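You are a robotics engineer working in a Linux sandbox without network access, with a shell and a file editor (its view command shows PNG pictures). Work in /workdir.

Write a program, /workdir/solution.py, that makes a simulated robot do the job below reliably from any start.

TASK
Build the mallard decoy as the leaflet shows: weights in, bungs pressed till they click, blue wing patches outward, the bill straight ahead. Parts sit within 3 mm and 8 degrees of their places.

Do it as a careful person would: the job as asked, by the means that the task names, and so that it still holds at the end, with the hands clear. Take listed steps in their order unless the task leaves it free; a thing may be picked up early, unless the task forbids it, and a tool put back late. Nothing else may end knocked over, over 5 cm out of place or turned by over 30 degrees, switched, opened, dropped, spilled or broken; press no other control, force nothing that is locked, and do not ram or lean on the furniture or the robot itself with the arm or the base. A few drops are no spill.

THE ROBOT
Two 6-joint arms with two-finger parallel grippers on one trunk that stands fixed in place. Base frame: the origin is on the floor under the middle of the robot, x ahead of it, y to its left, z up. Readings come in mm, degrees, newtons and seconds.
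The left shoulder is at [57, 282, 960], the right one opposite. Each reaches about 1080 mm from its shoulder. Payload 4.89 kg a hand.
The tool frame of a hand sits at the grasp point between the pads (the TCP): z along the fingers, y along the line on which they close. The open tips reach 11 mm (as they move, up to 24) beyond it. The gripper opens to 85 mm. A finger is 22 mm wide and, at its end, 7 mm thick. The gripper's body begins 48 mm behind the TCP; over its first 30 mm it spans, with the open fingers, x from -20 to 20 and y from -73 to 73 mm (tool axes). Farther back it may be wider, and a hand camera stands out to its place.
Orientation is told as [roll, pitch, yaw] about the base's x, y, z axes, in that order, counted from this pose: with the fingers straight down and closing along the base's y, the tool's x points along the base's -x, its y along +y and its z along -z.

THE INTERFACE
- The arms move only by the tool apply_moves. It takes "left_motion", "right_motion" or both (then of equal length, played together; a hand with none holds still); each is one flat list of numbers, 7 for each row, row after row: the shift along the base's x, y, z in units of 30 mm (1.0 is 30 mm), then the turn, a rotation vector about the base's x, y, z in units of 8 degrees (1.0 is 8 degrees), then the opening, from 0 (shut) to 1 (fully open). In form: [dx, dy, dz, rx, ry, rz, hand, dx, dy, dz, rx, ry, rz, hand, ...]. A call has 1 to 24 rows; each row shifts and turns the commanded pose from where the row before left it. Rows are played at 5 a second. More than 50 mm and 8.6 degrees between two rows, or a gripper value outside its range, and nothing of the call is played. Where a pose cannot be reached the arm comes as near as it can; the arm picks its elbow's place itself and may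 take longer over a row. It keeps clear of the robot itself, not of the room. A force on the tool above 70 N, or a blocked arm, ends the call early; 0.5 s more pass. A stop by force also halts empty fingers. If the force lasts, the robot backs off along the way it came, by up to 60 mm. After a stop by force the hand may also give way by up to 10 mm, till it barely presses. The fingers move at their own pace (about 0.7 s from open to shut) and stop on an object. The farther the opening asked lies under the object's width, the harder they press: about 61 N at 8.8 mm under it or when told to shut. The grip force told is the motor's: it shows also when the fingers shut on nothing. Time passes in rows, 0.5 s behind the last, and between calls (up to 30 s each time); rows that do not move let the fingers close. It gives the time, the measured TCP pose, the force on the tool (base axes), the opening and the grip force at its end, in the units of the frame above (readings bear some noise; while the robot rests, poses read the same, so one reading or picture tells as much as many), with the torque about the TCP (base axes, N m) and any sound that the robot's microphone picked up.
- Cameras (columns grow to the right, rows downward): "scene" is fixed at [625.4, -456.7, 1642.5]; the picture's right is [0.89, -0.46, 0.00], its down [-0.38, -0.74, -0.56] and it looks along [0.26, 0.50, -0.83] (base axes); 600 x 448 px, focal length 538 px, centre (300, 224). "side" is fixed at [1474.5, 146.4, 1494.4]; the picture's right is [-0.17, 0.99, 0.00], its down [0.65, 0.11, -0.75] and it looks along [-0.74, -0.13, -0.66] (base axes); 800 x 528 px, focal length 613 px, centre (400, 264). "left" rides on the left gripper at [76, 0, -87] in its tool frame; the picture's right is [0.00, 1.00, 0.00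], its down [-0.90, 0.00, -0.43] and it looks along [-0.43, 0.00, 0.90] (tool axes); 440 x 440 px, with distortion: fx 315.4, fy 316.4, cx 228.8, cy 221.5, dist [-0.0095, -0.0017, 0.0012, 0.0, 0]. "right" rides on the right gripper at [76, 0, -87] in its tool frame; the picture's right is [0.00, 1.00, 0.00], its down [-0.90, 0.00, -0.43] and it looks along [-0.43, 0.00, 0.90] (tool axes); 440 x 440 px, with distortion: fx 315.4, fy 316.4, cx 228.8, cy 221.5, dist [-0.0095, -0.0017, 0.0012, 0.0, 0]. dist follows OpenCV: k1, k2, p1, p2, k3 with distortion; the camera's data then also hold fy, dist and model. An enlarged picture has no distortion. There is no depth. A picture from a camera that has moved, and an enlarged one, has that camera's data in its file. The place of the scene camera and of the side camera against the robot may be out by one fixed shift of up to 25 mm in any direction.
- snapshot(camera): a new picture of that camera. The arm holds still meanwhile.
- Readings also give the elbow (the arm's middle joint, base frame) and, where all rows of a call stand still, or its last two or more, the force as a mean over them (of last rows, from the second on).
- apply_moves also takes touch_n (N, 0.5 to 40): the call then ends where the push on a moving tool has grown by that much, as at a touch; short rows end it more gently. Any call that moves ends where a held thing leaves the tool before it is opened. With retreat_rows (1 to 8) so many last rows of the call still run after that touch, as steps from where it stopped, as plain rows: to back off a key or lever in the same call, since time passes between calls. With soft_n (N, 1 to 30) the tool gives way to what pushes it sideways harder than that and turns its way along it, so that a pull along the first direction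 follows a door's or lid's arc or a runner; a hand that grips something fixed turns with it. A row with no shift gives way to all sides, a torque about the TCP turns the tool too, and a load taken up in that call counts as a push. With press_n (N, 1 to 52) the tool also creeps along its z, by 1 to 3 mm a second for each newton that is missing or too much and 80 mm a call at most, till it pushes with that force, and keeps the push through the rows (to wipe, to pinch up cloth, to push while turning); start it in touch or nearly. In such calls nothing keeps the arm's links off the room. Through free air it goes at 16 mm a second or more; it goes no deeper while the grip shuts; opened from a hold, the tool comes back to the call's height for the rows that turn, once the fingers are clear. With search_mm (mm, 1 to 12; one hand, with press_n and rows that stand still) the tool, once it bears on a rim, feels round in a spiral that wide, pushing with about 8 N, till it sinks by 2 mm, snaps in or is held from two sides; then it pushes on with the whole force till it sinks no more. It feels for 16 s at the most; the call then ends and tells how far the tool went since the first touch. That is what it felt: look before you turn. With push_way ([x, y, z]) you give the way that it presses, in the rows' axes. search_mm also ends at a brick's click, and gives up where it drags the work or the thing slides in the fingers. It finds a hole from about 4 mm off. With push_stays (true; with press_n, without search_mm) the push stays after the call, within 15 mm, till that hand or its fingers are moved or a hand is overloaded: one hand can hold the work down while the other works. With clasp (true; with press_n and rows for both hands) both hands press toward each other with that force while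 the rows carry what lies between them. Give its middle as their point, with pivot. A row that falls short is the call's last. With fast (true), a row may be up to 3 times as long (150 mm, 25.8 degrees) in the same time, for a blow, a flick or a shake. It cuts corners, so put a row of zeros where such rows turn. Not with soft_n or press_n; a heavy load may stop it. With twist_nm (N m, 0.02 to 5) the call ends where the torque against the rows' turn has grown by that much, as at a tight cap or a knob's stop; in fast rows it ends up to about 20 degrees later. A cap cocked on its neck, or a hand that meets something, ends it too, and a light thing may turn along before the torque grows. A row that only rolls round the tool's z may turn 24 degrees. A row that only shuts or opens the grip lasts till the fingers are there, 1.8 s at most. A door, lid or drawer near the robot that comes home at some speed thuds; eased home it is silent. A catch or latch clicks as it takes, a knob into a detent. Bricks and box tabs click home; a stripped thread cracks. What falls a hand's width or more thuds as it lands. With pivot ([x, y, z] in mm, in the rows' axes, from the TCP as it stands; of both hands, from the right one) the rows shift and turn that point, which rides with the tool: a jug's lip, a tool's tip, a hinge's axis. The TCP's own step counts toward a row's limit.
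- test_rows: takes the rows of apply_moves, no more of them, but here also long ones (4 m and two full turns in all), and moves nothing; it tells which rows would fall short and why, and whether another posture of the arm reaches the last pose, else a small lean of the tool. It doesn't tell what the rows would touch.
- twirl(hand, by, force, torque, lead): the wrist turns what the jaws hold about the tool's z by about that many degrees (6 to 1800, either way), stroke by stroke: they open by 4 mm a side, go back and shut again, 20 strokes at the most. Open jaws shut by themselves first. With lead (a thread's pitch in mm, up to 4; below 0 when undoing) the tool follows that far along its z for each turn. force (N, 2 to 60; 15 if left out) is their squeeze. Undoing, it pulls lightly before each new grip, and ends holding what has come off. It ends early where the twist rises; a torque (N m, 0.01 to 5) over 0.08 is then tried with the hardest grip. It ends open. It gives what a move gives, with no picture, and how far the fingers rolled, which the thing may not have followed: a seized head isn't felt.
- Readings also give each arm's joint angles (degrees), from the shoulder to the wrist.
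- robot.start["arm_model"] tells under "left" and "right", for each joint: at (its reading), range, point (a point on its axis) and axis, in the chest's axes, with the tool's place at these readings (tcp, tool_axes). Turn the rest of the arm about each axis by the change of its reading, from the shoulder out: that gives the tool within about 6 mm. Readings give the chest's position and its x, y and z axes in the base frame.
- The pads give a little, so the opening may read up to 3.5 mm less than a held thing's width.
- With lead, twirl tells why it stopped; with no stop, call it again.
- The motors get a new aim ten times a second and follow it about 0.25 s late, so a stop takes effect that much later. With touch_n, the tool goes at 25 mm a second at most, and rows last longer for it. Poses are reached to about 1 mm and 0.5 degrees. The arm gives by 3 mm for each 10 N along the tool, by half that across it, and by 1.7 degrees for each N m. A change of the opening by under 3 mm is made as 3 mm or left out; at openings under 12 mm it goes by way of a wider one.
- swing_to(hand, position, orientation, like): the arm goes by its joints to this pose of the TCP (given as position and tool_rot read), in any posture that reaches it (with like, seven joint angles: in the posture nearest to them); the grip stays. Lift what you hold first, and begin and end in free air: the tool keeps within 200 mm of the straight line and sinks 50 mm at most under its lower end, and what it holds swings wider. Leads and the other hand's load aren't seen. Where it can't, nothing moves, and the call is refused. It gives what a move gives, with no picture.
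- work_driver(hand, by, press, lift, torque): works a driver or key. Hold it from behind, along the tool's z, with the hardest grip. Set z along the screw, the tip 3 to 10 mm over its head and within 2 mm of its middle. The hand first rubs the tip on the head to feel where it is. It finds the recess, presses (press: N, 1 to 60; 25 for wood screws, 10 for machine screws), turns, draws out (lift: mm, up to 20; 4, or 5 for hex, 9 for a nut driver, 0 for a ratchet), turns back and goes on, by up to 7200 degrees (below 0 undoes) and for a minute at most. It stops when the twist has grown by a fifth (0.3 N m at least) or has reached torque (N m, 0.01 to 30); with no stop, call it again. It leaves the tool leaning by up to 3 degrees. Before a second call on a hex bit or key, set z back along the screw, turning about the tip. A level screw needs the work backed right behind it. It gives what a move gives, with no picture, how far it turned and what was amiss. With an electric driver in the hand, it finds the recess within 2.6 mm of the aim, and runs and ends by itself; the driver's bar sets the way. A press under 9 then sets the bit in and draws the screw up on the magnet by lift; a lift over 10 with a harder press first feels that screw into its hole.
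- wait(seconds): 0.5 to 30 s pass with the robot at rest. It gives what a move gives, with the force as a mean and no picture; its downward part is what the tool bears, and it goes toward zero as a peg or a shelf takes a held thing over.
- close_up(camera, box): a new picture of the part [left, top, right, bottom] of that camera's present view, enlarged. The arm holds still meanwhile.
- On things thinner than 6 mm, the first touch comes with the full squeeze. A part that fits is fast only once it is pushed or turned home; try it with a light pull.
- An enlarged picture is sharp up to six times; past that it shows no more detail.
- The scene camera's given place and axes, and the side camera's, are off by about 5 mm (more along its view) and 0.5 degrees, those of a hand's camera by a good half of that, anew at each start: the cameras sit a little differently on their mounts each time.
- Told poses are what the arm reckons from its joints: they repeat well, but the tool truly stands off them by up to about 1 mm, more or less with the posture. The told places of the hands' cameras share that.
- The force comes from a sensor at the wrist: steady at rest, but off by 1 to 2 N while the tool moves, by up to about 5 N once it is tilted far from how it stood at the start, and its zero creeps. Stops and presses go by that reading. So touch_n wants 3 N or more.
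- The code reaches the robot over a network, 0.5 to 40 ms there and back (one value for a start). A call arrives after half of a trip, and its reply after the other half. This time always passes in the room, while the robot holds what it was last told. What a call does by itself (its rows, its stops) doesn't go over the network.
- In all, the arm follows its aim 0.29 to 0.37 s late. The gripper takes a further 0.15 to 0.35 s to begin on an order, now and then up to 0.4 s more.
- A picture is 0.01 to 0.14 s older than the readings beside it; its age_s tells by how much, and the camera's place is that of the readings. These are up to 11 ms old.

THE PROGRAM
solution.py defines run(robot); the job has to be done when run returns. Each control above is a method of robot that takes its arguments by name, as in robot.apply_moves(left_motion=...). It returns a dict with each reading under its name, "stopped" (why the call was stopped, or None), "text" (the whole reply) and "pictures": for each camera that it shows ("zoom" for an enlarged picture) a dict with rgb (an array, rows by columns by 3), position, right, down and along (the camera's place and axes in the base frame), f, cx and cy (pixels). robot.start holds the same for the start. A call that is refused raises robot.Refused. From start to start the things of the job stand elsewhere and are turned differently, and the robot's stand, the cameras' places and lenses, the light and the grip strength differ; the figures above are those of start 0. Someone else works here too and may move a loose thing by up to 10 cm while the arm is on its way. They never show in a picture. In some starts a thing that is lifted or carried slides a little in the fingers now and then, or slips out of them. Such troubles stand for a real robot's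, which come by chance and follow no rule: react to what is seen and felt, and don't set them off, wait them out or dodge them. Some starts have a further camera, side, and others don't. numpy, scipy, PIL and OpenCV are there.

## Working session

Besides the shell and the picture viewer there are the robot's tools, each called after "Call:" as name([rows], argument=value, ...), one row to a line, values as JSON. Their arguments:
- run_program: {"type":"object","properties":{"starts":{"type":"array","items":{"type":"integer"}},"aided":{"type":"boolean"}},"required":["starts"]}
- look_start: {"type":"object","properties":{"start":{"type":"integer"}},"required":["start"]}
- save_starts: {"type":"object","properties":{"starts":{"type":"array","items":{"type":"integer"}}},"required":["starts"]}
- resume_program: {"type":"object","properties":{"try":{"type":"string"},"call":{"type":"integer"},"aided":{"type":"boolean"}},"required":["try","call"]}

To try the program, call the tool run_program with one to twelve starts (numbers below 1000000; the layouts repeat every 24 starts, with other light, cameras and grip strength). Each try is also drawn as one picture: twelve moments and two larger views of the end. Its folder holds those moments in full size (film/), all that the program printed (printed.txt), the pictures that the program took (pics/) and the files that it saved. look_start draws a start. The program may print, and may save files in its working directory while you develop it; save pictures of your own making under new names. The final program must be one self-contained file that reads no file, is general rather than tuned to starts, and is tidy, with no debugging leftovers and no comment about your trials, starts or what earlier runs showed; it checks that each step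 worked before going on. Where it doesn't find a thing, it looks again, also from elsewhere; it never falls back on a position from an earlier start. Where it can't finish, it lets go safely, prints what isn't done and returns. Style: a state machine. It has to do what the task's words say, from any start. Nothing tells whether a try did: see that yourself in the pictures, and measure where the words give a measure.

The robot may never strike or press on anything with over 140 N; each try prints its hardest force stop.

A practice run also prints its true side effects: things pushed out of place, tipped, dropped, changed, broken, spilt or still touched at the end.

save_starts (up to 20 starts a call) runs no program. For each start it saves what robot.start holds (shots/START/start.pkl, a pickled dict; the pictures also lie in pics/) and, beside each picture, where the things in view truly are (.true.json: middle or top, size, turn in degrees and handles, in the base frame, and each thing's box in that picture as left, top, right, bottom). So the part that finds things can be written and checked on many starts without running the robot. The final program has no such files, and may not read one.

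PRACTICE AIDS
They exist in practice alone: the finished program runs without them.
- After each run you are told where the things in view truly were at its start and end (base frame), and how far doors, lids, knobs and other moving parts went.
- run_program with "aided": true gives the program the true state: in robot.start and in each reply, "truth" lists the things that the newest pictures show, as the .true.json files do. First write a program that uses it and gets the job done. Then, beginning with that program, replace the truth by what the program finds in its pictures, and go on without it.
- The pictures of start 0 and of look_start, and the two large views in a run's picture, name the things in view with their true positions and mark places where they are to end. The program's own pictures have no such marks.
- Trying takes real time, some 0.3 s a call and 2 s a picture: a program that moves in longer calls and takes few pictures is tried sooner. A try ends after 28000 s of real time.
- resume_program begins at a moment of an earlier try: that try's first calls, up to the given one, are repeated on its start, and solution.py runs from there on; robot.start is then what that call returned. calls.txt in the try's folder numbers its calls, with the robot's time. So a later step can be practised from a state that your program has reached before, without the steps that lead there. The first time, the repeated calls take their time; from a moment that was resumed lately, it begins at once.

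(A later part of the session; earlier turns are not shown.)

```bash
cd /workdir && cat src/06_planner.py
```

```text
# ---------------------------------------------------------------------------------- grips

PICK_SWEEP, RELEASE_SWEEP = 10, 6    # the fingers open so much wider than the part


@dataclass
class Grips:
    """Ways to hold a part: tool poses in its frame, the widths between the pads, and costs."""
    tools: np.ndarray
    widths: np.ndarray
    costs: np.ndarray

    def __getitem__(self, which):
        return Grips(self.tools[which], self.widths[which], self.costs[which])

    @staticmethod
    def joined(several):
        return Grips(*(np.concatenate(each) for each in zip(*(vars(grips).values() for grips in several))))


def bite(shape, tips, costs, thinning=1):
    """Shuts the pads on a shape with their tips at these poses; returns the grips that hold."""
    points, normals = np.float32(shape.points[::thinning]), np.float32(shape.normals[::thinning])
    back = np.float32(inv(tips))
    x, y, z = (back[:, axis, :3] @ points.T + back[:, axis, 3:] for axis in range(3))
    x = np.abs(x)
    in_reach = (x < 13) & (z < 2.5)
    on_pad = (np.hypot(np.maximum(x - 6, 0), np.maximum(z + 5, 0)) < 3) & (z > -30)
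    spoilt = np.any((z < -58) & (x < 25) | (z < -90), 1)
    contacts, faces, areas = [], [], []
    for side in (1, -1):
        outmost = np.where(on_pad, side * y, -999).max(1, keepdims=True)
        touching = np.float32(on_pad & (side * y > outmost - 0.3))
        spoilt |= np.any(in_reach & (side * y > outmost + 1.2), 1)
        contacts.append(touching @ points / np.maximum(touching.sum(1, keepdims=True), 1))
        faces.append(side * unit(touching @ normals))
        areas.append(touching.sum(1) * shape.spacing ** 2 * thinning)
    line, closing = contacts[0] - contacts[1], tips[:, :3, 1]
    square = np.min([np.sum(unit(line) * face, -1) for face in faces + [closing]], 0)
    slants = np.degrees(np.arccos(np.clip(square, -1, 1)))
    widths = np.clip(np.sum(line * closing, -1), 0, FULLY_OPEN)
    middles = np.sum(((contacts[0] + contacts[1]) / 2 - tips[:, :3, 3]) * closing, -1)
    tools = tips.copy()
    tools[:, :3, 3] += closing * middles[:, None] - tips[:, :3, 2] * finger_tip(widths)[:, None]
    costs = costs + excess(slants, 8, 5) + 15 / (np.min(areas, 0) + 1)
    return Grips(tools, widths, costs)[~spoilt & (slants < 22) & (widths > 8) & (widths < 66)]


@lru_cache(maxsize=None)
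def grips(kind):
    """The usual ways to hold an upright part."""
    swivels = [0] if kind.is_round else [back + aside for back in (0, 180) for aside in (-24, -12, 0, 12, 24)]
    rolls = (-5, 0, 5) if kind.is_round else (-30, -22, -15, -10, -5, 0, 5, 10, 15, 22, 30)
    x, z = pad_outline(kind.width).T
    pads = np.concatenate([vectors(x, side * (kind.width / 2 + 6.7), z) for side in (1, -1)])
    found = []
    for swivel, roll in product(swivels, rolls):
        tips, costs = [], []
        for pitch, higher in product(range(-45, 46, 5), kind.shallower):
            tool = (shift(*kind.pinch) @ turn(x=roll, z=swivel + kind.skew) @ turn(y=pitch) @ FINGERS_DOWN
                    @ shift(x=np.clip(pitch / 8, -4, 4)))
            lowest = moved(tool, pads)[:, 2].min()
            tips.append(tool @ shift(z=(kind.floor + higher - lowest) / tool[2, 2] + finger_tip(kind.width)))
            costs.append((roll / (2.5 if kind.is_round else 5)) ** 2 + higher / 2
                         + (min(swivel % 180, -swivel % 180) / 6) ** 2)
        found.append(bite(kind.shape, np.array(tips), 1.5 * np.array(costs)))
    return Grips.joined(found)


def odd_grips(kind, lying):
    """Ways to take hold, from above, of any bit of a part that lies in this pose."""
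    if kind.is_round:
        closings = [(spin, 0) for spin in spins(24)[:12]] + [(turn(x=90), 1)]
    else:
        leans = [(turn(), 0)] + [(turn(**{axis: angle}), 2) for axis in "xz" for angle in (-12, 12)]
        closings = [(axis @ lean, cost) for axis in (turn(), turn(z=90), turn(x=90)) for lean, cost in leans]
    points, found = kind.shape.points, []
    for (closing, cost), angle in product(closings, range(0, 360, 15)):
        frame = closing @ turn(y=angle)
        rise = (lying @ frame)[2]
        if rise[2] < -0.65 and abs(rise[1]) < 0.55:
            x, _, z = (points @ frame[:3, :3]).T
            places = vectors(*np.meshgrid(np.arange(x.min(), x.max() + 2, 4), 0,
                                          np.arange(z.min() + 7, min(z.max() + 6, z.min() + 55), 3))).reshape(-1, 3)
            tips = np.tile(frame, (len(places), 1, 1))
            tips[:, :3, 3] = moved(frame, places)
            off_middle = norm((places - points.mean(0) @ frame[:3, :3] - (0, 0, 7))[:, ::2], axis=1)
            found.append(bite(kind.shape, tips, 2 + cost + (off_middle / 20) ** 2, 1 + len(points) // 1500))
    found = Grips.joined(found)
    return Grips.joined([found, Grips(found.tools @ turn(z=180), found.widths, found.costs)])


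def likenesses(kind):
    """The turns about the upright axis that leave a kind of part as it was."""
    return spins(24 if kind.is_round else 1)


@lru_cache(maxsize=None)
def all_upright_grips(kind):
    """The grips with which a part can be stood upright on the table."""
    usual = grips(kind)
    found = Grips.joined([Grips(spin @ usual.tools, usual.widths, usual.costs) for spin in likenesses(kind)]
                         + [odd_grips(kind, np.eye(4))])
    lowest = by_width(found.widths, lambda which, width: moved(found.tools[which], hand_corners(width))[..., 2].min(1))
    return found[lowest > 1.5]


def by_width(widths, measure):
    """Takes a measure for one group of nearly equal widths after the other."""
    result, groups = np.zeros(widths.shape), np.rint(widths / 2) * 2
    for width in np.unique(groups):
        result[groups == width] = measure(groups == width, width)
    return result


def hand_corners(opening):
    return np.concatenate([solid.reshape(-1, 3) for solid in hand_shape(opening, PICK_SWEEP).solids[:4]])


@lru_cache(maxsize=None)
def finger_boxes(width, sweep):
    """The middles and half sizes of the boxes round the three pieces of each finger."""
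    corners = [solid.reshape(-1, 3) for solid in hand_shape(width, sweep).solids[:6]]
    return np.float32([((each.min(0) + each.max(0)) / 2, np.ptp(each, axis=0) / 2) for each in corners])


def hands_gap(givers, takers):
    """For pairs of grips on one part: the least gap between the fingers of the two hands."""
    second = np.float32(inv(givers.tools) @ takers.tools)
    turned = second[:, :3, :3]
    own, other = np.float32(np.eye(3) + 0 * turned), turned.swapaxes(1, 2)
    axes = np.concatenate([own, other, unit(np.cross(own[:, None], other[:, :, None])).reshape(-1, 9, 3)], 1)

    def shadows(directions, widths, sweep):
        sizes, which = np.unique(np.rint(widths / 2) * 2, return_inverse=True)
        boxes = np.array([finger_boxes(size, sweep) for size in sizes])[which]
        return directions @ boxes[:, :, 0].swapaxes(1, 2), np.abs(directions) @ boxes[:, :, 1].swapaxes(1, 2)

    middles, halves = shadows(axes, givers.widths, RELEASE_SWEEP)
    others, other_halves = shadows(axes @ turned, takers.widths, PICK_SWEEP)
    others += axes @ second[:, :3, 3:]
    return np.min([(np.abs(middles - others[..., [box]]) - halves - other_halves[..., [box]]).max(1)
                   for box in range(6)], (0, 2))


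# ---------------------------------------------------------------------------------- planning

APPROACH, STAND_OFF = 50.0, 100.0    # the last stretch is straight: down to a part, and toward the other hand
REGRIP_COST, HANDOVER_COST = 7.0, 18.0
SHOVE_LOSS = 8    # a shoved part moves about so much less than the fingers
FAVOURITE_SPOT = np.array([740, 0, BENCH_HEIGHT])    # both arms reach it with ease
SQUARE_ON = pose([[0, -1, 0], [-1, 0, 0], [0, 0, -1]])    # a camera that looks straight down


def slope(tools):
    """How far the fingers lean from pointing straight down."""
    return 180 - tilt(tools)


def reach_costs(arm, relief, tools, onward):
    """What it costs an arm to hold the tool in these poses and in those that follow on them."""
    return np.where(relief.strikes(arm.links(tools)), np.inf, arm.strain(tools) + arm.strain(onward) / 2)


def stance_costs(arms, relief, parts, held, sweep, care=1):
    """What it costs to come down to a part: for each arm, each pose of the part and each grip."""
    tools = parts[:, None] @ held.tools
    costs = np.array([reach_costs(arm, relief, tools, shift(z=APPROACH) @ tools) for arm in arms])
    fit = np.isfinite(costs).any(0)
    costs[:, fit] += by_width(np.broadcast_to(held.widths, fit.shape)[fit],
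                              lambda which, width: relief.crowding(tools[fit][which], hand_points(width, sweep)))
    return costs + care * (slope(tools) / 23) ** 2


@dataclass
class Hold:
    """An arm with its grip on a part."""
    arm: Arm
    grip: np.ndarray
    width: float


class Errand(Enum):
    SEAT = auto()
    SET_DOWN = auto()
    HAND_OVER = auto()
    PUSH = auto()    # along the table, from behind
    DRAG = auto()    # along the table, from above


@dataclass
class Plan:
    """An arm takes a part that lies at the start, and brings it to the goal."""
    cost: float
    errand: Errand = None
    hold: Hold = None
    start: np.ndarray = None
    goal: np.ndarray = None
    taker: Hold = None

    def __lt__(self, other):
        return self.cost < other.cost


class Planner:
    """Weighs the ways to bring a part, on the table or in a hand, nearer to its seat."""

    def __init__(self, world, arms, step, part, start, held=None):
        self.world, self.arms, self.step, self.kind = world, arms, step, part.kind
        self.relief = world.relief(part)
        self.slack = shift(z=1.5 if held else 0)
        self.seats = self.slack @ world.body.pose @ step.seat(step.let_go) @ likenesses(part.kind)
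        self.starts, self.taking = start[None], np.array([np.inf])
        if held:
            self.choice = Grips(held.grip[None], np.array([held.width]), np.zeros(1))
            self.taking = np.array([[[0.0 if arm is held.arm else np.inf]] for arm in arms])
        elif tilt(start) < 10:
            self.weigh(start @ likenesses(part.kind), grips(part.kind))
        if np.isinf(self.taking.min()):
            odd = odd_grips(part.kind, start)
            self.weigh(start[None], odd[np.argsort(odd.costs + (slope(start @ odd.tools) / 23) ** 2)[:4000]])

    def weigh(self, starts, choice):
        """Keeps the grips that an arm can take, the cheapest first, and what taking them costs each arm
        from each of the poses in which the part looks as it does."""
        taking = stance_costs(self.arms, self.relief, starts, choice, PICK_SWEEP) + choice.costs
        own, tools = Relief(self.world.table - 99, [Thing(self.kind, starts[0])]), starts[:, None] @ choice.tools

        def scraping(which, width):
            hand = hand_points(width + PICK_SWEEP)
            return own.crowding(tools[0, which], hand[hand[:, 2] < finger_tip(width) - 20])

        taking[..., np.isinf(by_width(choice.widths, scraping))] = np.inf
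        for tool in self.world.missed:
            off = inv(tool) @ tools
            alike = np.minimum(np.abs(off[..., 1, 1]), off[..., 2, 2]) > np.cos(np.radians(25))
            taking += 15 * (alike & (norm(off[..., :3, 3], axis=-1) < 20))
        order = np.argsort(taking.min((0, 1)))[:max(np.isfinite(taking).any((0, 1)).sum(), 1)]
        self.starts, self.taking, self.choice = starts, taking[..., order], choice[order]

    def hold(self, arm, grip):
        """The hold and the part's pose at the start, for an arm and a grip given by their numbers."""
        hold = Hold(self.arms[arm], self.choice.tools[grip], self.choice.widths[grip])
        return hold, self.starts[self.taking[arm, :, grip].argmin()]

    def cheapest(self, errand, goals, which, giving):
        if not giving.size:
            return Plan(np.inf)
        total = self.taking.min(1)[:, None, which] + giving
        arm, goal, grip = np.unravel_index(total.argmin(), total.shape)
        return Plan(total.min(), errand, *self.hold(arm, which[grip]), goals[goal])

    def upright(self, count):
        """The numbers of the cheapest grips that could stand the part upright."""
        lean = slope(self.choice.tools)
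        order = np.argsort(self.taking.min((0, 1)) + (lean / 23) ** 2)
        return order[lean[order] < 58][:count]

    def seating(self, choice):
        return stance_costs(self.arms, self.relief, self.seats, choice, RELEASE_SWEEP, 4 if self.step.tight else 1)

    def free_spots(self, rotation):
        """Poses in this rotation, spun in twelve ways, on the clearest spots that both arms reach."""
        table, shape = self.world.table, self.kind.shape
        grid = vectors(*np.meshgrid(np.arange(690, 931, 20), np.arange(-300, 301, 20)), table).reshape(-1, 3)
        room = self.relief.room(table + 1)[cells(grid)] - shape.radius
        liking = np.minimum(room, 50) - np.abs(grid - FAVOURITE_SPOT).sum(1) / 12
        spots = []
        for index in np.argsort(-liking):
            if room[index] > 12 and len(spots) < 5 and all(norm(grid[index] - spot) > 70 for spot in spots):
                spots.append(grid[index])
        resting = pose(rotation, -np.r_[(rotation @ shape.middle)[:2], np.min(shape.points @ rotation[2])])
        return np.array([shift(*spot) @ spin @ resting for spot in spots for spin in spins(12)]).reshape(-1, 4, 4)

    def to_seat(self):
        which = self.upright(2000 // len(self.seats))
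        return self.cheapest(Errand.SEAT, self.seats, which, self.seating(self.choice[which]))

    def to_regrip(self):
        """Stands the part upright where an arm can take it anew."""
        spots, usual, which = self.free_spots(np.eye(3)), grips(self.kind), self.upright(40)
        seating = self.seating(usual).min(1) + usual.costs
        good = np.unique(np.argsort(seating)[:, :12])
        again = stance_costs(self.arms, self.relief, spots, usual[good], PICK_SWEEP) + seating[:, None, good]
        giving = stance_costs(self.arms, self.relief, self.slack @ spots, self.choice[which], PICK_SWEEP)
        return self.cheapest(Errand.SET_DOWN, spots, which, giving + again.min((0, 2))[:, None] + REGRIP_COST)

    def aside(self):
        """Lays the part, turned about the vertical only, where there is room."""
        spots, which = self.free_spots(self.starts[0, :3, :3]), np.arange(len(self.choice.costs))[:40]
        giving = stance_costs(self.arms, self.relief, self.slack @ spots, self.choice[which], PICK_SWEEP)
        return self.cheapest(Errand.SET_DOWN, spots, which, giving)

    def to_other_hand(self):
        """Turns the part in the air so that the other hand can take it by a grip that stands it upright."""
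        givers, takers, picking = self.choice[:1500], all_upright_grips(self.kind), self.taking.min(1)[:, :1500]
        between = np.degrees(np.arccos(np.clip(givers.tools[:, :3, 2] @ takers.tools[:, :3, 2].T, -1, 1)))
        costs = np.where(between > 110, ((between - 135) / 25) ** 2, np.inf)
        costs += takers.costs + (slope(takers.tools) / 16) ** 2
        order = np.argsort(costs + picking.min(0)[:, None], axis=None)[:min(np.isfinite(costs).sum(), 400000)]
        plans = [Plan(np.inf)]
        for first in range(0, len(order), 20000):
            give, take = np.unravel_index(order[first:first + 20000], costs.shape)
            gaps = hands_gap(givers[give], takers[take])
            totals = picking[:, give] + costs[give, take] + np.where(gaps > 2, 20 / np.maximum(gaps, 2), np.inf)
            for index in np.argsort(totals, axis=None)[:min(np.isfinite(totals).sum(), 40)]:
                arm, pair = np.unravel_index(index, totals.shape)
                hold, start = self.hold(arm, give[pair])
                taker = Hold(self.arms[1 - arm], takers.tools[take[pair]], takers.widths[take[pair]])
                cost, goal = self.meeting(hold, taker)
                plans.append(Plan(HANDOVER_COST + totals[arm, pair] + cost, Errand.HAND_OVER, hold, start, goal, taker))
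            if np.isfinite(min(plans).cost):
                break
        return min(plans)

    def meeting(self, giver, taker):
        """The cost and the pose of the part for passing it from hand to hand."""
        first, second = giver.grip[:3, 2], taker.grip[:3, 2]
        across = unit(second - first) * giver.arm.side
        up = unit(np.cross(np.cross(across, 0.01 * giver.grip[:3, 0] - first - second), across))
        between = pose(np.c_[np.cross(across, up), across, up], (giver.grip[:3, 3] + taker.grip[:3, 3]) / 2)
        goals = shift(z=self.world.ceiling()) @ meeting_frames() @ inv(between)
        costs = 0
        for hold in (giver, taker):
            tools = goals @ hold.grip
            costs = (costs + reach_costs(hold.arm, self.relief, tools, tools @ shift(z=-STAND_OFF))
                     + (slope(tools) / 70) ** 2 + excess(-hold.arm.joints(tools)[0][:, 4], -35, 10))
        return costs.min(), goals[costs.argmin()]

    def best(self):
        """The cheapest plan; where none gets the part upright, one that brings it to a better spot."""
        best, least = Plan(np.inf), self.taking.min()
        for extra, way in ((0, self.to_seat), (REGRIP_COST, self.to_regrip), (HANDOVER_COST + 10, self.to_other_hand)):
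            if best.cost > least + extra:
                best = min(best, way())
        if np.isinf(best.cost) and np.isfinite(least):
            best = self.aside()
            best.cost += 200
        return best


def plan_pick(world, arms, step, part):
    """The cheapest plan for a loose part; one with like ends that lies flat may be stood on either."""
    either = part.kind.is_reversible and tilt(part.pose) > 45
    starts = [part.pose] + [part.pose @ end_over_end(part.kind)] * int(either)
    return min(Planner(world, arms, step, part, start).best() for start in starts)


@lru_cache(maxsize=None)
def meeting_frames():
    return np.array([shift(x, 0, 125) @ turn(x=roll, z=yaw) @ turn(y=dip)
                     for x, yaw, roll, dip in product((720, 800), (-25, 0, 25), (-15, 0, 15), range(-120, 61, 20))])


def plan_touch(arms, *stops):
    """The hold with which shut finger tips stand on a level frame at each stop; or None.
    A stop is such a frame and the relief that the hand has to keep clear of there."""
    tools = np.array([spin @ shift(z=4.9) @ turn(y=pitch) @ FINGERS_DOWN
                      @ shift(x=6.08 * np.sign(pitch), z=4.9 - finger_tip(0))
                      for spin in spins(24) for pitch in range(-45, 46, 5)])
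    touches = Grips(tools, *np.zeros((2, len(tools))))
    costs = sum(stance_costs(arms, relief, frame[None], touches, 0, 4)[:, 0] for frame, relief in stops)
    arm, tool = np.unravel_index(costs.argmin(), costs.shape)
    return Hold(arms[arm], tools[tool], 0) if np.isfinite(costs.min()) else None


def contacts(part, way):
    """Where finger tips begin to move a part: behind it, or on top where it will not tip over."""
    points, level = part.points(), part.kind.shape.normals @ part.pose[2, :3] > 0.85
    middle, foot = (points.min(0) + points.max(0)) / 2, points[points[:, 2] < points[:, 2].min() + 2].mean(0)
    tops = points[level] - foot
    return {Errand.PUSH: middle + way * (np.min((points - middle) @ way) - 16),
            Errand.DRAG: foot + tops[norm((tops + 0.4 * tops[:, 2:] * way)[:, :2], axis=1).argmin()]}


def plan_shove(world, arms, step, part):
    """A plan to move a part that no grip reaches, with the shut finger tips, to where one does."""
    relief, with_part, points = world.relief(part), world.relief(), part.points()
    room, plans = relief.room(points[:, 2].min() + 3), [Plan(np.inf)]
    for length in (40, 80, 120, 160):
        for way in spins(16)[:, :3, 0]:
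            blocked = [np.mean(room[cells(points + way * along)] == 0) for along in range(0, length + 1, 10)]
            if max(blocked) > blocked[0] + 0.08 or (part.middle() + way * length)[0] < NEAR_CORNER[0] + 50:
                continue
            for errand, contact in contacts(part, way).items():
                frames = [shift(*contact + way * along) for along in range(0, length + 1, 20)]
                hold = plan_touch(arms, (shift(z=5) @ frames[0], with_part), *product(frames, [relief]))
                if hold:
                    moved_to = shift(*way * (length - SHOVE_LOSS)) @ part.pose
                    cost = Planner(world, arms, step, part, moved_to).taking.min() + slope(hold.grip) / 10
                    plans.append(Plan(cost, errand, hold, frames[0], frames[-1]))
                    break
        if min(plans).cost < 15:
            break
    return min(plans)


def vantages(world, arm, thing, distance, count):
    """A cost, and tool poses from which an arm's camera sees a thing from different sides."""
    sides = np.array([turn(y=lean, z=side) @ turn(z=-side) for lean in (15, 28, 40) for side in range(0, 360, 30)])
    cameras = shift(*thing.middle()) @ sides[:, None] @ spins(12) @ shift(z=distance) @ SQUARE_ON @ turn(x=-8)
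    tools, relief = cameras @ inv(arm.mount), world.relief()
    costs = reach_costs(arm, relief, tools, tools) + (slope(tools) / 35) ** 2
    fit = np.isfinite(costs)
    costs[fit] += relief.crowding(shift(z=-25) @ tools[fit], arm.points(FULLY_OPEN))
    for index, camera in enumerate(cameras[:, 0]):
        costs[index] += 15 * (1 - View(arm.lens, camera).shows(thing.points()[::25], world.blockers(thing)).mean())
    chosen, total, joints = [], 0, arm.joints(tools)[0]
    last = arm.joints(arm.pose)[0]
    for _ in range(count):
        costs_now = costs + np.abs(joints - last).max(-1) / 60
        side, spin = np.unravel_index(costs_now.argmin(), costs.shape)
        chosen, total, last = chosen + [tools[side, spin]], total + costs_now.min(), joints[side, spin]
        costs = costs + 30 * np.exp((cameras[..., :3, 2] @ cameras[side, spin, :3, 2] - 1) * 8)
    return total, chosen


def seat_vantage(world, arm, seat, over):
    """A tool pose at or beside the one over the seat, where the held part hides little of the body."""
    (shape, others), relief = world.landmarks(), world.relief()
    tools = np.array([over] + [shift(*spin[:2, 0] * way) @ over for way in (40, 80) for spin in spins(8)])
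    costs = reach_costs(arm, relief, tools, tools) + relief.crowding(tools, arm.points())
    for index, tool in enumerate(tools):
        marks = Scan(arm.foresee(tool), shape, world.body.pose, seat, 0, others).points
        costs[index] += apart(over, tool)[0] / 4 - min(np.sum(norm(marks - seat[:3, 3], axis=1) < 75), 100)
    return tools[costs.argmin()]


def way_out(tool):
    """Two poses that take open fingers clear of a part: along their pads, then straight up."""
    near = shift(*20 * unit(UP - tool[:3, 1] * tool[2, 1])) @ tool
    return near, shift(z=APPROACH - 20) @ near


def route(world, arm, goal):
    """Poses that lead the hand and its load over everything on the table to the goal."""
    relief, ceiling, points = world.relief(), world.ceiling(), arm.points()

    def clear(tool):
        return np.isfinite(reach_costs(arm, relief, tool, tool) + relief.crowding(tool[None], points)[0])

    def raised(tool):
        tool = shift(z=max(ceiling - moved(tool, points)[:, 2].min(), 0)) @ tool
        inward = 5 * unit((arm.shoulder * (1, 0.5, 1) - tool[:3, 3]) * (1, 1, 0))
        tries = (shift(*inward * count) @ tool for count in range(60))
        return next(filter(clear, tries), tool)

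    step = untwist(inv(arm.pose) @ goal)
    straight = [arm.pose @ twist(step * share) for share in (0.25, 0.5, 0.75)]
    if norm(step[:3]) < 40 and norm(step[3:]) < 20 and all(map(clear, straight)):
        return [goal]
    first, last = (arm.joints(raised(tool))[0] for tool in (arm.pose, goal))
    count = int(np.abs(last - first).max() / 7) + 2
    return [raised(arm.tool_at(joints)) for joints in np.linspace(first, last, count)] + [goal]
```

```bash
cd /workdir && cat src/03_vision.py src/03b_world.py
```

```text
# ---------------------------------------------------------------------------------- measuring

NOMINAL_MOUNT = pose([[0, -0.9027, -0.4303], [1, 0, 0], [0, -0.4303, 0.9027]], (76.5, 0, -87))
DRAWS = np.random.default_rng(0).normal(size=(4000, 6)) * np.linspace(0, 1.3, 4000)[:, None] ** 0.3


class View:
    """An undistorted picture from a hand's camera, and what of the robot is in its way."""

    def __init__(self, picture, camera, in_the_way=()):
        self.image = cv2.GaussianBlur(picture["rgb"].astype(np.float32), (0, 0), 0.5)
        self.focal = picture["f"]
        self.centre = np.array([picture["cx"], picture["cy"]]) - 0.5
        self.camera, self.eye, self.in_the_way = camera, camera[:3, 3], list(in_the_way)

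    def pixels(self, points):
        local = (points - self.eye) @ self.camera[:3, :3]
        return local[..., :2] / np.maximum(local[..., 2:], 1) * self.focal + self.centre

    def frames(self, points, border=3):
        pixels = self.pixels(points)
        return np.all((pixels > border) & (pixels < np.array(self.image.shape[1::-1]) - 1 - border), -1)

    def at_height(self, pixels, height):
        """The points at this height that the pixels show."""
        rays = vectors(*np.moveaxis((pixels - self.centre) / self.focal, -1, 0), 1) @ self.camera[:3, :3].T
        return self.eye + rays * ((height - self.eye[2]) / np.minimum(rays[..., 2], -0.05))[..., None]

    def shows(self, points, others=(), border=3):
        """Which points lie in the picture and are hidden neither by the robot nor by the others."""
        shown = self.frames(points, border)
        for shape, where in self.in_the_way + list(others):
            back = inv(where)
            eye, local = moved(back, self.eye), moved(back, points)
            near = shown & (norm(np.cross(shape.middle - eye, unit(local - eye)), axis=1) < shape.radius + 2)
            if near.any():
                shown[near] = ~shape.hides(eye, local[near], slack=-0.8)
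        return shown

    def read(self, image, points):
        """An image's values at the points, which come as rows by columns."""
        pixels = self.pixels(points).astype(np.float32)
        return cv2.remap(image, pixels[..., 0], pixels[..., 1], cv2.INTER_LINEAR,
                         borderMode=cv2.BORDER_REPLICATE)


class Scan:
    """The edges that a view shows across the outline expected of a shape."""

    def __init__(self, view, shape, where, pivot, reach, others):
        self.pixel = norm(moved(where, shape.middle) - view.eye) / view.focal
        points, directions = shape.edges(moved(inv(where), view.eye), self.pixel)
        points, directions = moved(where, points), directions @ where[:3, :3].T
        shown = view.shows(points, others)
        self.points, rays = points[shown], unit(points[shown] - view.eye)
        across = unit(np.cross(rays, directions[shown]))
        lever = np.radians(np.cross(self.points - pivot[:3, 3], across))
        self.rates = np.c_[across @ pivot[:3, :3], lever @ pivot[:3, :3]]
        self.step = self.pixel / 2
        self.half = int(reach / self.step) + 6
        if not shown.any():
            return
        offsets = np.arange(-self.half - 2, self.half + 3)[:, None] * self.step
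        lines = self.points[:, None] + across[:, None] * offsets
        along = np.cross(across, rays)[:, None] * self.pixel
        colours = sum(view.read(view.image, lines + k * along) for k in (-1.3, 0, 1.3)) / 3
        self.slope = norm(colours[:, 4:] - colours[:, :-4], axis=2)
        peaks = (self.slope >= np.roll(self.slope, 1, 1)) & (self.slope > np.roll(self.slope, -1, 1))
        peaks[:, [0, -1]] = False
        self.strength = np.maximum(self.slope - 0.7 * cv2.blur(self.slope, (13, 1)), 0) * peaks

    def votes(self, steps, blur):
        """How much of the outline would lie on edges after each of the small steps."""
        width = max(blur / self.step, 1)
        spread = cv2.GaussianBlur(np.minimum(self.strength / 10, 1) ** 2, (int(width * 5) | 1, 1), width)
        spread = np.minimum(spread * width * 2.5, 1)
        spread -= 0.5 * spread.mean(1, keepdims=True)
        spread[:, [0, -1]] = 0
        columns = np.clip(np.rint(self.rates @ steps.T / self.step) + self.half, 0, 2 * self.half)
        return np.take_along_axis(spread, columns.astype(int), 1).sum(0)

    def nearest(self, blur):
        """For each point the offset to its likeliest edge, and the trust in that edge."""
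        offsets = np.arange(-self.half, self.half + 1) * self.step
        liking = np.sqrt(self.strength) * np.exp(-0.5 * (offsets / max(blur, self.pixel)) ** 2)
        rows, best = np.arange(len(liking)), np.clip(liking.argmax(1), 1, 2 * self.half - 1)
        before, at, after = (self.slope[rows, best + k] for k in (-1, 0, 1))
        fraction = np.clip(0.5 * (before - after) / np.minimum(before - 2 * at + after, -1e-6), -1, 1)
        return offsets[best] + fraction * self.step, np.minimum(self.strength[rows, best] / 10, 1) ** 2


@dataclass
class Fit:
    """A measured pose, the share of the visible outline that lies on edges, and its length."""
    pose: np.ndarray
    support: float = 0.0
    count: int = 0

    def trust(self):
        return self.support * min(self.count / 150, 1)


def fit_outline(sights, guess, doubt, pivot=None, others=()):
    """Fits a pose to (view, shape) pairs.

    The doubt tells how far the guess may be off along and about the axes of the pivot; those of the
    base, placed in the guess's origin, if there is none.
    """
    pivot = shift(*guess[:3, 3]) if pivot is None else pivot
    doubt = np.asarray(doubt, float) + 1e-3
    span = max(doubt[:3].max(), np.radians(doubt[3:].max()) * min(sights[0][1].radius, 80) * 0.7)
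    change = np.zeros(6)

    def placed():
        return pivot @ twist(change) @ inv(pivot) @ guess

    def scans(reach):
        about = pivot @ shift(*change[:3])
        made = [Scan(view, shape, placed(), about, reach, others) for view, shape in sights]
        return [scan for scan in made if len(scan.points)]

    share = 1.0
    while share * span > 0.5:
        steps, found = DRAWS * doubt * share, scans(3 * share * span)
        if not found:
            return Fit(guess)
        votes = sum(scan.votes(steps, max(share * span / 5, 0.25)) for scan in found)
        votes /= sum(len(scan.points) for scan in found)
        change += steps[np.argmax(votes - 0.006 * np.sum(((change + steps) / doubt) ** 2, 1))]
        share *= 0.45
    for blur in (0.8, 0.5, 0.35):
        found = scans(2.5 * blur)
        if not found:
            return Fit(guess)
        rates = np.concatenate([scan.rates for scan in found])
        offsets, trust = np.concatenate([scan.nearest(blur) for scan in found], 1)
        pixel = np.concatenate([np.full(len(scan.points), scan.pixel) for scan in found])
        noise, step = np.maximum(0.35 * blur, 0.4 * pixel), np.zeros(6)
        for _ in range(6):
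            weights = trust / (1 + ((offsets - rates @ step) / noise) ** 2) ** 2 / (2.5 * noise) ** 2
            step = np.linalg.solve(rates.T @ (rates * weights[:, None]) + np.diag(doubt ** -2),
                                   rates.T @ (weights * offsets) - change / doubt ** 2)
        change += step
    on_edge = (trust > 0.15) & (np.abs(offsets - rates @ step) < np.maximum(0.3, 0.8 * pixel))
    return Fit(placed(), on_edge.mean(), len(on_edge))


# ---------------------------------------------------------------------------------- the table

MAP_CORNER, MAP_SIZE = np.array([450.0, -800.0]), (900, 1600)    # in cells of 1 mm
NEAR_CORNER, PART_CORNER, FAR_CORNER = (612, -640), (1175, 640), (1250, 640)    # parts lie short of the far edge
BENCH_HEIGHT, RAIL_HEIGHT, RAIL_DISTANCE, LINK_RADIUS = 740.0, 290, 645, 50


def cells(points):
    index = np.clip(np.rint(points[..., :2] - MAP_CORNER), 0, np.array(MAP_SIZE) - 1).astype(int)
    return index[..., 0], index[..., 1]


def disc(radius):
    return cv2.getStructuringElement(cv2.MORPH_ELLIPSE, (2 * radius + 1,) * 2)


class Relief:
    """How high things stand over each spot of the table, widened by more and more."""

    def __init__(self, table, things):
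        heights = np.full(MAP_SIZE, table, np.float32)
        heights[:, np.abs(np.arange(MAP_SIZE[1]) + MAP_CORNER[1]) > RAIL_DISTANCE] += RAIL_HEIGHT
        for thing in things:
            points = thing.points()
            np.maximum.at(heights, cells(points), points[:, 2].astype(np.float32))
        self.tight = cv2.morphologyEx(cv2.dilate(heights, disc(2)), cv2.MORPH_CLOSE, disc(2))
        self.roomy = cv2.dilate(heights, disc(7))
        self.broad = cv2.dilate(self.roomy, np.ones((2 * LINK_RADIUS - 19,) * 2, np.uint8))

    def crowding(self, tools, points):
        """A cost for hands that stand close to something; infinite for those that touch it."""
        behind = points[:, 2].max() - points[:, 2]
        costs = [np.zeros(0)]
        for first in range(0, len(tools), 100):
            spread = moved(tools[first:first + 100], points)
            at, heights = cells(spread), spread[..., 2] - 1.2
            room = (heights - self.tight[at] - 0.01 * behind).min(1)
            spare = (heights - self.roomy[at] - 0.07 * behind).min(1)
            costs.append(np.where(room > 0, np.clip(-spare / 3, 0, 3), np.inf))
        return np.concatenate(costs)

    def room(self, height):
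        """For each spot, how far off the nearest thing is that stands higher than this."""
        return cv2.distanceTransform((self.tight < height).astype(np.uint8), cv2.DIST_L2, 3)

    def strikes(self, links):
        return np.any(links[..., 2] - LINK_RADIUS < self.broad[cells(links)], -1)


class World:
    """What is known of the table."""

    def __init__(self):
        self.table, self.levels = BENCH_HEIGHT, []
        self.body = None
        self.fixtures = []    # what has to stay where it is
        self.loose = []
        self.phantoms = []    # what was taken for a part and, from close by, was none
        self.missed = []      # tool poses at which a grasp has failed
        self.seated = {}      # for each step that is done, its part's pose on the body

    def level(self, height):
        """Takes in one more measure of the table's height."""
        self.levels.append(height)
        rise = np.median(self.levels) - self.table
        self.table += rise
        for thing in self.fixtures + self.loose:
            thing.pose = shift(z=rise) @ thing.pose

    def on_body(self, frame):
        return inv(self.body.pose) @ frame

    def seat(self, step, height):
        """The pose for a step's part at this height; it follows the dowel, which may lean a little."""
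        place = moved(self.seated[DOWEL_STEP], (0, 0, 48))[:2] if step.on_dowel else step.place
        return self.body.pose @ shift(*place, height)

    def open_steps(self):
        return [step for step in STEPS if step not in self.seated]

    def landmarks(self, *without):
        """The shape of the body with the parts that sit fast in it, and the things that may hide it."""
        fast = tuple(step for step in self.seated if step.tight)
        return assembly(fast), self.blockers(self.body, *fast, *without)

    def things(self, *without):
        """All things but the named ones; a seated part is named by its step."""
        fitted = [Thing(step.kind, self.body.pose @ self.seated[step]) for step in self.seated if step not in without]
        return [thing for thing in [self.body] + self.fixtures + self.loose if thing and thing not in without] + fitted

    def blockers(self, *without):
        return [(thing.kind.shape, thing.pose) for thing in self.things(*without)]

    def relief(self, *without):
        return Relief(self.table, self.things(*without))

    def ceiling(self):
        """Above this height the hand and its load pass over the decoy and the parts."""
        tops = [thing.points()[:, 2].max() for thing in self.things(*self.fixtures)]
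        return max([self.table + 75] + tops) + 25
```

```bash
cd /workdir && cat src/04_finder.py
```

```text
# ---------------------------------------------------------------------------------- finding
# A tone is the logarithm of red over green, of blue over green and of brightness, less the table's.

TONE_AXES = np.float32([[1, 0, 1 / 3], [-1, -1, 1 / 3], [0, 1, 1 / 3]])
TONES = {  # the mean and the spread where the surface faces up, where it faces aside, and in glare
    WHITE: [((-0.15, 0.17, 0.46), (0.035, 0.035, 0.18)), ((-0.13, 0.15, 0.15), (0.045, 0.05, 0.35))],
    BLACK: [((-0.17, 0.22, -0.77), (0.045, 0.05, 0.22)), ((-0.12, 0.17, -1.0), (0.08, 0.09, 0.25))],
    GREY: [((-0.16, 0.24, -0.15), (0.05, 0.06, 0.2)), ((-0.08, 0.14, -0.68), (0.07, 0.09, 0.24))],
    RED: [((0.23, 0.09, -0.36), (0.07, 0.045, 0.18)), ((0.27, 0.05, -0.61), (0.09, 0.08, 0.2))],
    GREEN: [((-0.6, 0.02, -0.47), (0.15, 0.08, 0.22)), ((-0.5, -0.06, -0.72), (0.2, 0.09, 0.24))],
    YELLOW: [((-0.02, -0.53, 0.07), (0.04, 0.17, 0.14)), ((0, -0.47, -0.15), (0.05, 0.17, 0.25))],
    BLUE: [((-0.32, 0.82, -0.28), (0.14, 0.24, 0.18)), ((-0.32, 0.82, -0.45), (0.15, 0.25, 0.25))],
    BROWN: [((-0.05, 0.06, -0.06), (0.025, 0.025, 0.14)), ((-0.035, 0.05, -0.35), (0.035, 0.04, 0.22))],
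    DARK_BROWN: [((-0.055, 0.11, -0.2), (0.028, 0.03, 0.14)), ((-0.05, 0.1, -0.5), (0.06, 0.07, 0.35))],
    PALE_WOOD: [((-0.015, -0.055, 0.28), (0.028, 0.03, 0.13)), ((0.02, -0.08, -0.2), (0.035, 0.04, 0.25)),
                ((-0.12, -0.005, 0.29), (0.045, 0.035, 0.08))],
    OAK: [((0.077, -0.1, -0.02), (0.025, 0.035, 0.12)), ((0.11, -0.135, -0.7), (0.05, 0.07, 0.22))]}
BARE_TABLE, SHADOW = ((0, 0, 0), (0.013, 0.013, 0.06)), ((0.003, 0.003, -0.25), (0.022, 0.025, 0.3))
STANDING, ANY_HEIGHT, FALLEN = (1, 1, 0, 0, 0, 1), (1, 1, 1, 0, 0, 1), (1, 1, 1, 1, 1, 1)    # freedoms
CHANCE = np.random.default_rng(1)


def between_edges(ground, bare, likeness):
    """Which spots lie between the table's ends, given how much those that should be bare look like it."""
    strips = cells(ground)[1] // 10
    share = np.bincount(strips.ravel(), likeness.ravel()) / (np.bincount(strips.ravel(), bare.ravel()) + 1)
    on_table = (share[strips] > 0.25) | (np.abs(ground[..., 1]) < 540)
    return cv2.erode(on_table.astype(np.uint8), disc(1))


class Sight:
    """The tones of a view, and how well the table and the known things account for them."""

    def __init__(self, view, table, known, corner):
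        self.view, size = view, view.image.shape[1::-1]
        coarse = np.stack(np.meshgrid(*(np.arange(1.5, length, 4) for length in size)), -1)
        ground = view.at_height(coarse, table)
        inside = np.all((ground[..., :2] > NEAR_CORNER) & (ground[..., :2] < corner), -1)
        shown = view.shows(ground.reshape(-1, 3), border=0).reshape(inside.shape)
        usable = cv2.erode(shown.astype(np.uint8), disc(1)) & inside
        self.usable = cv2.resize(usable, size, interpolation=cv2.INTER_NEAREST) > 0
        self.usable[[0, -1]] = self.usable[:, [0, -1]] = False
        self.depth = np.full(self.usable.shape, 9999, np.float32)
        marks = [self.cover(thing) for thing in known]
        tone = np.log(view.image + 12) @ TONE_AXES
        small = cv2.resize(tone, usable.shape[::-1], interpolation=cv2.INTER_AREA)
        bare = (self.usable & (self.depth > 9000))[2::4, 2::4]
        base = np.median(small[bare] if bare.any() else small[0], 0) + 0 * small
        for blur, spread in ((20, (0.03, 0.03, 0.4)), (12, (0.02, 0.02, 0.22)), (7, (0.018, 0.018, 0.14))):
            weight = np.float32(bare * np.exp(-0.5 * np.sum(((small - base) / spread) ** 2, -1)))
            base += (cv2.GaussianBlur((small - base) * weight[..., None], (0, 0), blur)
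                     / (cv2.GaussianBlur(weight, (0, 0), blur)[..., None] + 0.03))
        self.tone = tone - cv2.resize(base, size)
        self.usable &= cv2.resize(between_edges(ground, bare, weight), size, interpolation=cv2.INTER_NEAREST) > 0
        self.explained = np.maximum(self.likelihood([BARE_TABLE]), self.likelihood([SHADOW]) - 1.5).clip(-1)
        for masks in marks:
            self.explain(masks)

    def likelihood(self, tones):
        """For each pixel, the logarithm of its likelihood under the best of these tones."""
        return np.max([np.square((self.tone - mean) / spread) @ np.float32([-0.5] * 3) - np.log(15.75 * spread.prod())
                       for mean, spread in np.float32(tones)], 0).astype(np.float32)

    def cover(self, thing):
        """Notes what a thing hides; returns where each of its colours may show."""
        view, shape, points = self.view, thing.kind.shape, thing.points()
        facing = np.sum((shape.normals @ thing.pose[:3, :3].T) * (view.eye - points), 1) > 0
        shown = facing & view.frames(points, 0)
        columns, rows = np.rint(view.pixels(points[shown])).astype(int).T
        gap = int(0.7 * shape.spacing * view.focal / norm(thing.middle() - view.eye)) + 1
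        depth = np.full_like(self.depth, 9999)
        np.minimum.at(depth, (rows, columns), np.float32((points[shown] - view.eye) @ view.camera[:3, 2]))
        self.depth = np.minimum(self.depth, cv2.erode(depth, disc(gap)))
        if thing.kind is LEAFLET:
            self.usable &= cv2.erode(depth, disc(gap + 8)) > 9000
            return {}
        masks = {}
        for colour in np.setdiff1d(shape.colours[shown], UNKNOWN):
            mask, own = np.zeros(depth.shape, np.uint8), shape.colours[shown] == colour
            mask[rows[own], columns[own]] = 1
            masks[colour] = cv2.dilate(mask, disc(gap + 2)) > 0
        return masks

    def explain(self, masks):
        for colour, mask in masks.items():
            self.explained[mask] = np.maximum(self.explained, self.likelihood(TONES[colour]) + 0.5)[mask]

    def gains(self, colours):
        """For each colour, lit and shaded: how much better it would account for each pixel."""
        likelihoods = np.array([self.likelihood(TONES[colour][shaded::2]) for colour in colours for shaded in (0, 1)])
        return np.clip((likelihoods - self.explained) / 2.5, -1, 1) * self.usable


@lru_cache(maxsize=None)
def tumbles(kind):
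    """Orientations that a fallen part may have, the likelier the lower it lies; some are upright."""
    points = kind.shape.points[::5] - kind.shape.points.mean(0)
    rotations = Rotation.random(20000, 1).as_matrix()
    odds = np.exp(np.min(np.float32(rotations[:, 2]) @ np.float32(points.T), 1) / kind.shape.radius * 8).astype(float)
    return np.r_[rotations[CHANCE.choice(len(odds), 3000, p=odds / odds.sum())], spins(720)[:, :3, :3]]


@lru_cache(maxsize=None)
def rests(kind):
    """The orientations in which a part can lie still on a flat top, each spun in eight ways."""
    points, kept = kind.shape.points, []
    planes = ConvexHull(points - points.mean(0), qhull_options="QJ").equations
    for *down, depth in planes[np.argsort(-planes[:, 3])]:
        steady = np.max(planes[:, 3] - planes[:, :3] @ down * depth) < 0.1
        down = (np.hypot(*down[:2]), 0, down[2]) if kind.is_round else down
        if steady and all(np.dot(down, other) < np.cos(np.radians(15)) for other in kept):
            kept.append(down)
    turns = [turn(y=np.degrees(np.arccos(-z))) @ turn(z=-np.degrees(np.arctan2(y, x))) for x, y, z in kept]
    return [spin @ lying for lying in turns for spin in spins(8)]


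class Search:
    """Looks for the pose in which a kind of thing accounts best for the tones of some sights."""

    def __init__(self, kind, sights, heights, table):
        self.kind, self.sights, self.heights, self.table = kind, sights, heights, table
        shape = kind.shape
        picks = CHANCE.permutation(np.flatnonzero(shape.colours != UNKNOWN))[:1500]
        picks = picks[~shape.encloses(shape.points[picks] + 0.3 * shape.normals[picks], -0.2)][:900]
        self.points, self.normals = np.float32(shape.points[picks]), np.float32(shape.normals[picks])
        colours, self.colours = np.unique(shape.colours[picks], return_inverse=True)
        self.rarity = np.float32(np.minimum(len(picks) / np.bincount(self.colours), 12) ** 0.5)[self.colours]
        self.gains = [sight.gains(colours) for sight in sights]

    def scores(self, poses, count):
        """For each pose: the area that it accounts for, and the area that it would cover."""
        points, normals = self.points[:count], self.normals[:count]
        layers = 2 * self.colours[:count] + (np.float32(poses[:, 2, :3]) @ normals.T < 0.6)
        scores, areas = np.zeros((2, len(poses)))
        middles = poses[:, :3, :3] @ self.kind.shape.middle + poses[:, :3, 3]
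        for sight, gains in zip(self.sights, self.gains):
            view, (height, width) = sight.view, sight.depth.shape
            near = view.frames(middles, -self.kind.shape.radius * view.focal / norm(middles[0] - view.eye))
            local = np.float32(inv(view.camera) @ poses[near])
            x, y, z = (local[:, axis, :3] @ points.T + local[:, axis, 3:] for axis in range(3))
            z = np.maximum(z, 50)
            eyes = -np.einsum("nji,nj->ni", local[:, :3, :3], local[:, :3, 3])
            facing = eyes @ normals.T - np.sum(points * normals, 1)
            columns = np.clip(x / z * view.focal + np.float32(view.centre[0] + 0.5), 0, width - 1).astype(np.int32)
            rows = np.clip(y / z * view.focal + np.float32(view.centre[1] + 0.5), 0, height - 1).astype(np.int32)
            pixels = rows * width + columns
            area = np.maximum(facing, 0) / (z * z * z) * sight.usable.take(pixels) * self.rarity[:count]
            gain = gains.take(layers[near] * (height * width) + pixels) * (z < sight.depth.take(pixels) + 6)
            scores[near] += np.sum(area * gain, 1)
            areas[near] += area.sum(1)
        scale = self.kind.shape.spacing ** 2 * len(self.kind.shape.points) / len(points) * 1e5
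        return scores * scale, areas * scale

    def seeds(self, rotations, count):
        """Poses that put a point of the thing on a pixel of that point's colour."""
        poses = []
        for layer in range(self.colours.max() + 1):
            own = self.points[self.colours == layer]
            odds = [cv2.blur(np.maximum(gains[2 * layer], gains[2 * layer + 1]), (3, 3)) for gains in self.gains]
            odds = np.maximum(odds, 0).astype(float) ** 3 + 1e-9
            draws = CHANCE.choice(odds.size, count // (self.colours.max() + 1), p=odds.ravel() / odds.sum())
            sights, rows, columns = np.unravel_index(draws, odds.shape)
            for index, sight in enumerate(self.sights):
                pixels = np.c_[columns, rows][sights == index]
                turned = CHANCE.choice(rotations, len(pixels))
                anchors = np.einsum("nij,nj->ni", turned, CHANCE.choice(own, len(pixels)))
                rise = anchors[:, 2] - np.min(turned[:, 2] @ self.points.T, 1)
                spots = sight.view.at_height(pixels, self.table + rise)
                raised = sight.view.at_height(pixels, self.table + DECK + rise)
                on_deck = (self.heights[cells(raised)] > self.table + DECK - 5) & (CHANCE.random(len(pixels)) < 0.8)
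                made = np.tile(np.eye(4), (len(pixels), 1, 1))
                made[:, :3, :3], made[:, :3, 3] = turned, np.where(on_deck[:, None], raised, spots) - anchors
                poses.append(made)
        return np.concatenate(poses)

    def rested(self, poses):
        """The poses, lowered where they hover and raised where they cut the table."""
        points = moved(poses, self.points[:300])
        gap = np.min(points[..., 2] - self.heights[cells(points)], 1)
        poses[:, 2, 3] -= np.minimum(np.maximum(gap - 1, 0), points[..., 2].min(1) - self.table - 0.2)
        return poses

    def climb(self, poses, freedom, size):
        """Improves the poses by ever smaller random steps, and returns the best."""
        shape = self.kind.shape
        for count in np.geomspace(120, 900, 13).astype(int):
            tries = max(25, 250 // len(poses))
            steps = CHANCE.choice(DRAWS, (len(poses), tries)) * freedom * size * np.repeat([shape.radius / 5, 18], 3)
            steps[:, 0] = 0
            spin = Rotation.from_rotvec(steps[..., 3:].reshape(-1, 3), degrees=True).as_matrix()
            brood = np.repeat(poses, tries, 0)
            middles = brood[:, :3, :3] @ shape.middle + brood[:, :3, 3]
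            brood[:, :3, :3] = spin @ brood[:, :3, :3]
            brood[:, :3, 3] = middles + steps[..., :3].reshape(-1, 3) - brood[:, :3, :3] @ shape.middle
            brood = self.rested(brood) if freedom[3] else brood
            scores = self.scores(brood, count)[0].reshape(-1, tries)
            order = np.argsort(-scores.max(1))[:max(2, int(len(poses) * 0.75))]
            poses, size = brood[order * tries + scores[order].argmax(1)], size * 0.76
        return self.rated(poses[0])

    def rated(self, where):
        (score,), (area,) = self.scores(where[None], 900)
        return Find(Thing(self.kind, where), score, score / (area + 0.15 * self.kind.shape.radius ** 2))

    def anywhere(self, freedom):
        fallen = bool(freedom[3])
        poses = self.seeds(tumbles(self.kind) if fallen else spins(360)[:, :3, :3], 6000 if fallen else 2500)
        if not fallen:
            poses[:, 2, 3] = self.table
        return self.climb(poses[np.argsort(-self.scores(poses, 120)[0])[:50 if fallen else 20]], freedom, 1.0)

    def near(self, spot, lying):
        """The best pose that lies in this way, or spun a little, with its middle near the spot."""
        where = shift(*spot) @ lying @ shift(*-self.kind.shape.middle)
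        return self.climb(self.rested(where[None]), STANDING, 0.7)


@dataclass
class Find:
    thing: Thing
    score: float
    quality: float


def polished(views, shape, thing, doubt, others=()):
    """The outline fit for a thing that was found by its tones."""
    sights = [(view, shape) for view in views if view.frames(thing.points()[::20]).mean() > 0.15]
    return fit_outline(sights, thing.pose, doubt, shift(*thing.middle()), others) if sights else Fit(thing.pose)


def tidied(kind, where):
    """Of the poses in which a round part looks the same, the most upright one, its y level."""
    if kind.is_reversible and tilt(where) > 90:
        where = where @ end_over_end(kind)
    if kind.is_round and tilt(where) > 1:
        where = where @ turn(z=np.degrees(np.arctan2(where[2, 1], where[2, 0])))
    return where


class Finder:
    """Finds things in some views, one after the other, each in the pixels that are still unaccounted for."""

    def __init__(self, views, table, known, corner=PART_CORNER):
        self.table, self.known = table, list(known)
        self.sights = [Sight(view, table, known, corner) for view in views]

    def search(self, kind):
        return Search(kind, self.sights, Relief(self.table, self.known).tight, self.table)

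    def claim(self, thing):
        self.known.append(thing)
        for sight in self.sights:
            sight.explain(sight.cover(thing))

    def confirms(self, thing, least=0.3):
        """Claims a thing if it is where it was expected."""
        there = self.search(thing.kind).rated(thing.pose).quality > least
        if there:
            self.claim(thing)
        return there

    def best(self, kind, may_lie):
        search = self.search(kind)
        finds = [search.anywhere(STANDING)] + [search.anywhere(FALLEN) for _ in range(2 * may_lie)]
        return max(finds, key=lambda find: find.score)

    def parts(self, kinds, may_lie):
        """The parts that can be found; of two that lay claim to one spot, the better fit has it."""
        wanted, found = Counter(kinds), []
        finds = {kind: self.best(kind, may_lie) for kind in wanted}
        while finds:
            kind = max(finds, key=lambda each: finds[each].score)
            find = finds.pop(kind)
            if find.quality < 0.3:
                continue
            if self.search(kind).rated(find.thing.pose).score > 0.8 * find.score:
                note(f"found {kind.name} q {find.quality:.2f} s {find.score:.0f} at {find.thing.middle()} tilt {tilt(find.thing.pose):.0f} {find.thing.is_sure}")  # dev
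                find.thing.is_sure = not may_lie
                self.claim(find.thing)
                found.append(find.thing)
                wanted[kind] -= 1
            if wanted[kind]:
                finds[kind] = self.best(kind, may_lie)
        return found


def find_body(world, views):
    """Puts the body where the views show it; tells whether they do."""
    known = bool(world.levels)
    find = Finder(views, world.table, world.fixtures).search(BODY).anywhere(STANDING if known else ANY_HEIGHT)
    doubt = (4, 4, 0.7 if known else 5, 0, 0, 2)
    fit = polished(views, assembly(tuple(world.seated)), find.thing, doubt)
    note(f"body found q {find.quality:.2f} support {fit.support:.2f} n {fit.count} at {untwist(fit.pose)} from {untwist(find.thing.pose)}")  # dev
    if fit.support < 0.5 or fit.count < 50:
        if known:
            world.body.is_sure = False
        return False
    world.body = Thing(BODY, fit.pose)
    if not known:
        world.level(fit.pose[2, 3])
    return True


def find_leaflet(world, views):
    find = Finder(views, world.table, [world.body], FAR_CORNER).search(LEAFLET).anywhere(STANDING)
    guesses = [Thing(LEAFLET, find.thing.pose @ shift(y=along)) for along in (0, -35, 35, -70, 70)]
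    fit = max((polished(views, LEAFLET.shape, guess, (15, 15, 0, 0, 0, 4)) for guess in guesses),
              key=lambda fit: fit.support)
    note(f"leaflet q {find.quality:.2f} support {fit.support:.2f} n {fit.count} at {untwist(fit.pose)} from {untwist(find.thing.pose)}")  # dev
    return [Thing(LEAFLET, fit.pose)] if find.quality > 0.15 else []


def take_stock(world, views, may_lie):
    """Fills the world with what the views show; tells whether nothing is missing."""
    if not find_body(world, views):
        return False
    earlier, world.loose = world.loose, []
    world.fixtures = find_leaflet(world, views) or [thing for thing in world.fixtures if thing.kind is LEAFLET]
    finder = Finder(views, world.table, world.things() + world.phantoms)
    wanted = Counter(step.kind for step in world.open_steps())
    blocks = finder.parts([BLOCK], may_lie=False)
    world.fixtures += blocks
    expected = [(Thing(DOWEL, block.pose @ shift(z=6)), -0.2) for block in blocks
                if all(norm(phantom.middle() - block.middle()) > 35 for phantom in world.phantoms)]
    for part, least in expected + [(part, 0.3) for part in earlier if part.is_sure]:
        if wanted[part.kind] and finder.confirms(part, least):
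            wanted[part.kind] -= 1
            world.loose.append(part)
    found = finder.parts(list(wanted.elements()), may_lie)
    world.loose += found
    return len(found) == sum(wanted.values())


def identify(world, part, wide_views, close_views):
    """Finds how a part lies; tells whether the views show it.  One that has been moved stays unsure."""
    search = Finder(wide_views, world.table, world.things(part)).search(part.kind)
    finds = [search.anywhere(freedom) for freedom in (STANDING, FALLEN, FALLEN, FALLEN)]
    best = max(finds, key=lambda find: find.score)
    elsewhere = norm(best.thing.middle() - part.middle()) > 18
    spot = (part if elsewhere else best.thing).middle()
    finds += [search.near(spot, lying) for lying in rests(part.kind)]
    guesses = [part] + [find.thing for find in finds
                        if find.quality > 0.3 and norm(find.thing.middle() - spot) < 25]
    fit = max((polished(close_views, part.kind.shape, guess, (3, 3, 3, 10, 10, 10), world.blockers(part))
               for guess in guesses), key=Fit.trust)
    note(f"examined: q {best.quality:.2f} moved {norm(best.thing.middle() - part.middle()):.0f} {fit.support:.2f} n {fit.count} at {Thing(part.kind, fit.pose).middle()} tilt {tilt(fit.pose):.0f} of {len(guesses)}")  # dev
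    if fit.trust() > 0.5:
        part.pose, part.is_sure = tidied(part.kind, fit.pose), True
    elif elsewhere and best.quality > 0.3:
        part.pose = best.thing.pose
    else:
        return False
    return True


def shows_weight(world, view, step):
    """Tells whether the bore shows the blue grey of a weight's top rather than its own brown."""
    seat, tones = world.body.pose @ step.seat(), []
    top = np.concatenate([circle(radius, 30) for radius in (2, 4, 6)])
    for points in (moved(seat, top), moved(seat, circle(13, DECK - step.home + 1.2))):
        points = points[view.shows(points, world.blockers(step))]
        if len(points) < 10:
            return False
        tones.append(np.median(np.log(view.read(view.image, points[None])[0] + 12) @ TONE_AXES, 0))
    redder, bluer, _ = tones[0] - tones[1]
    note(f"bore: {bluer - redder:.2f}")  # dev
    return bluer - redder > -0.1
```

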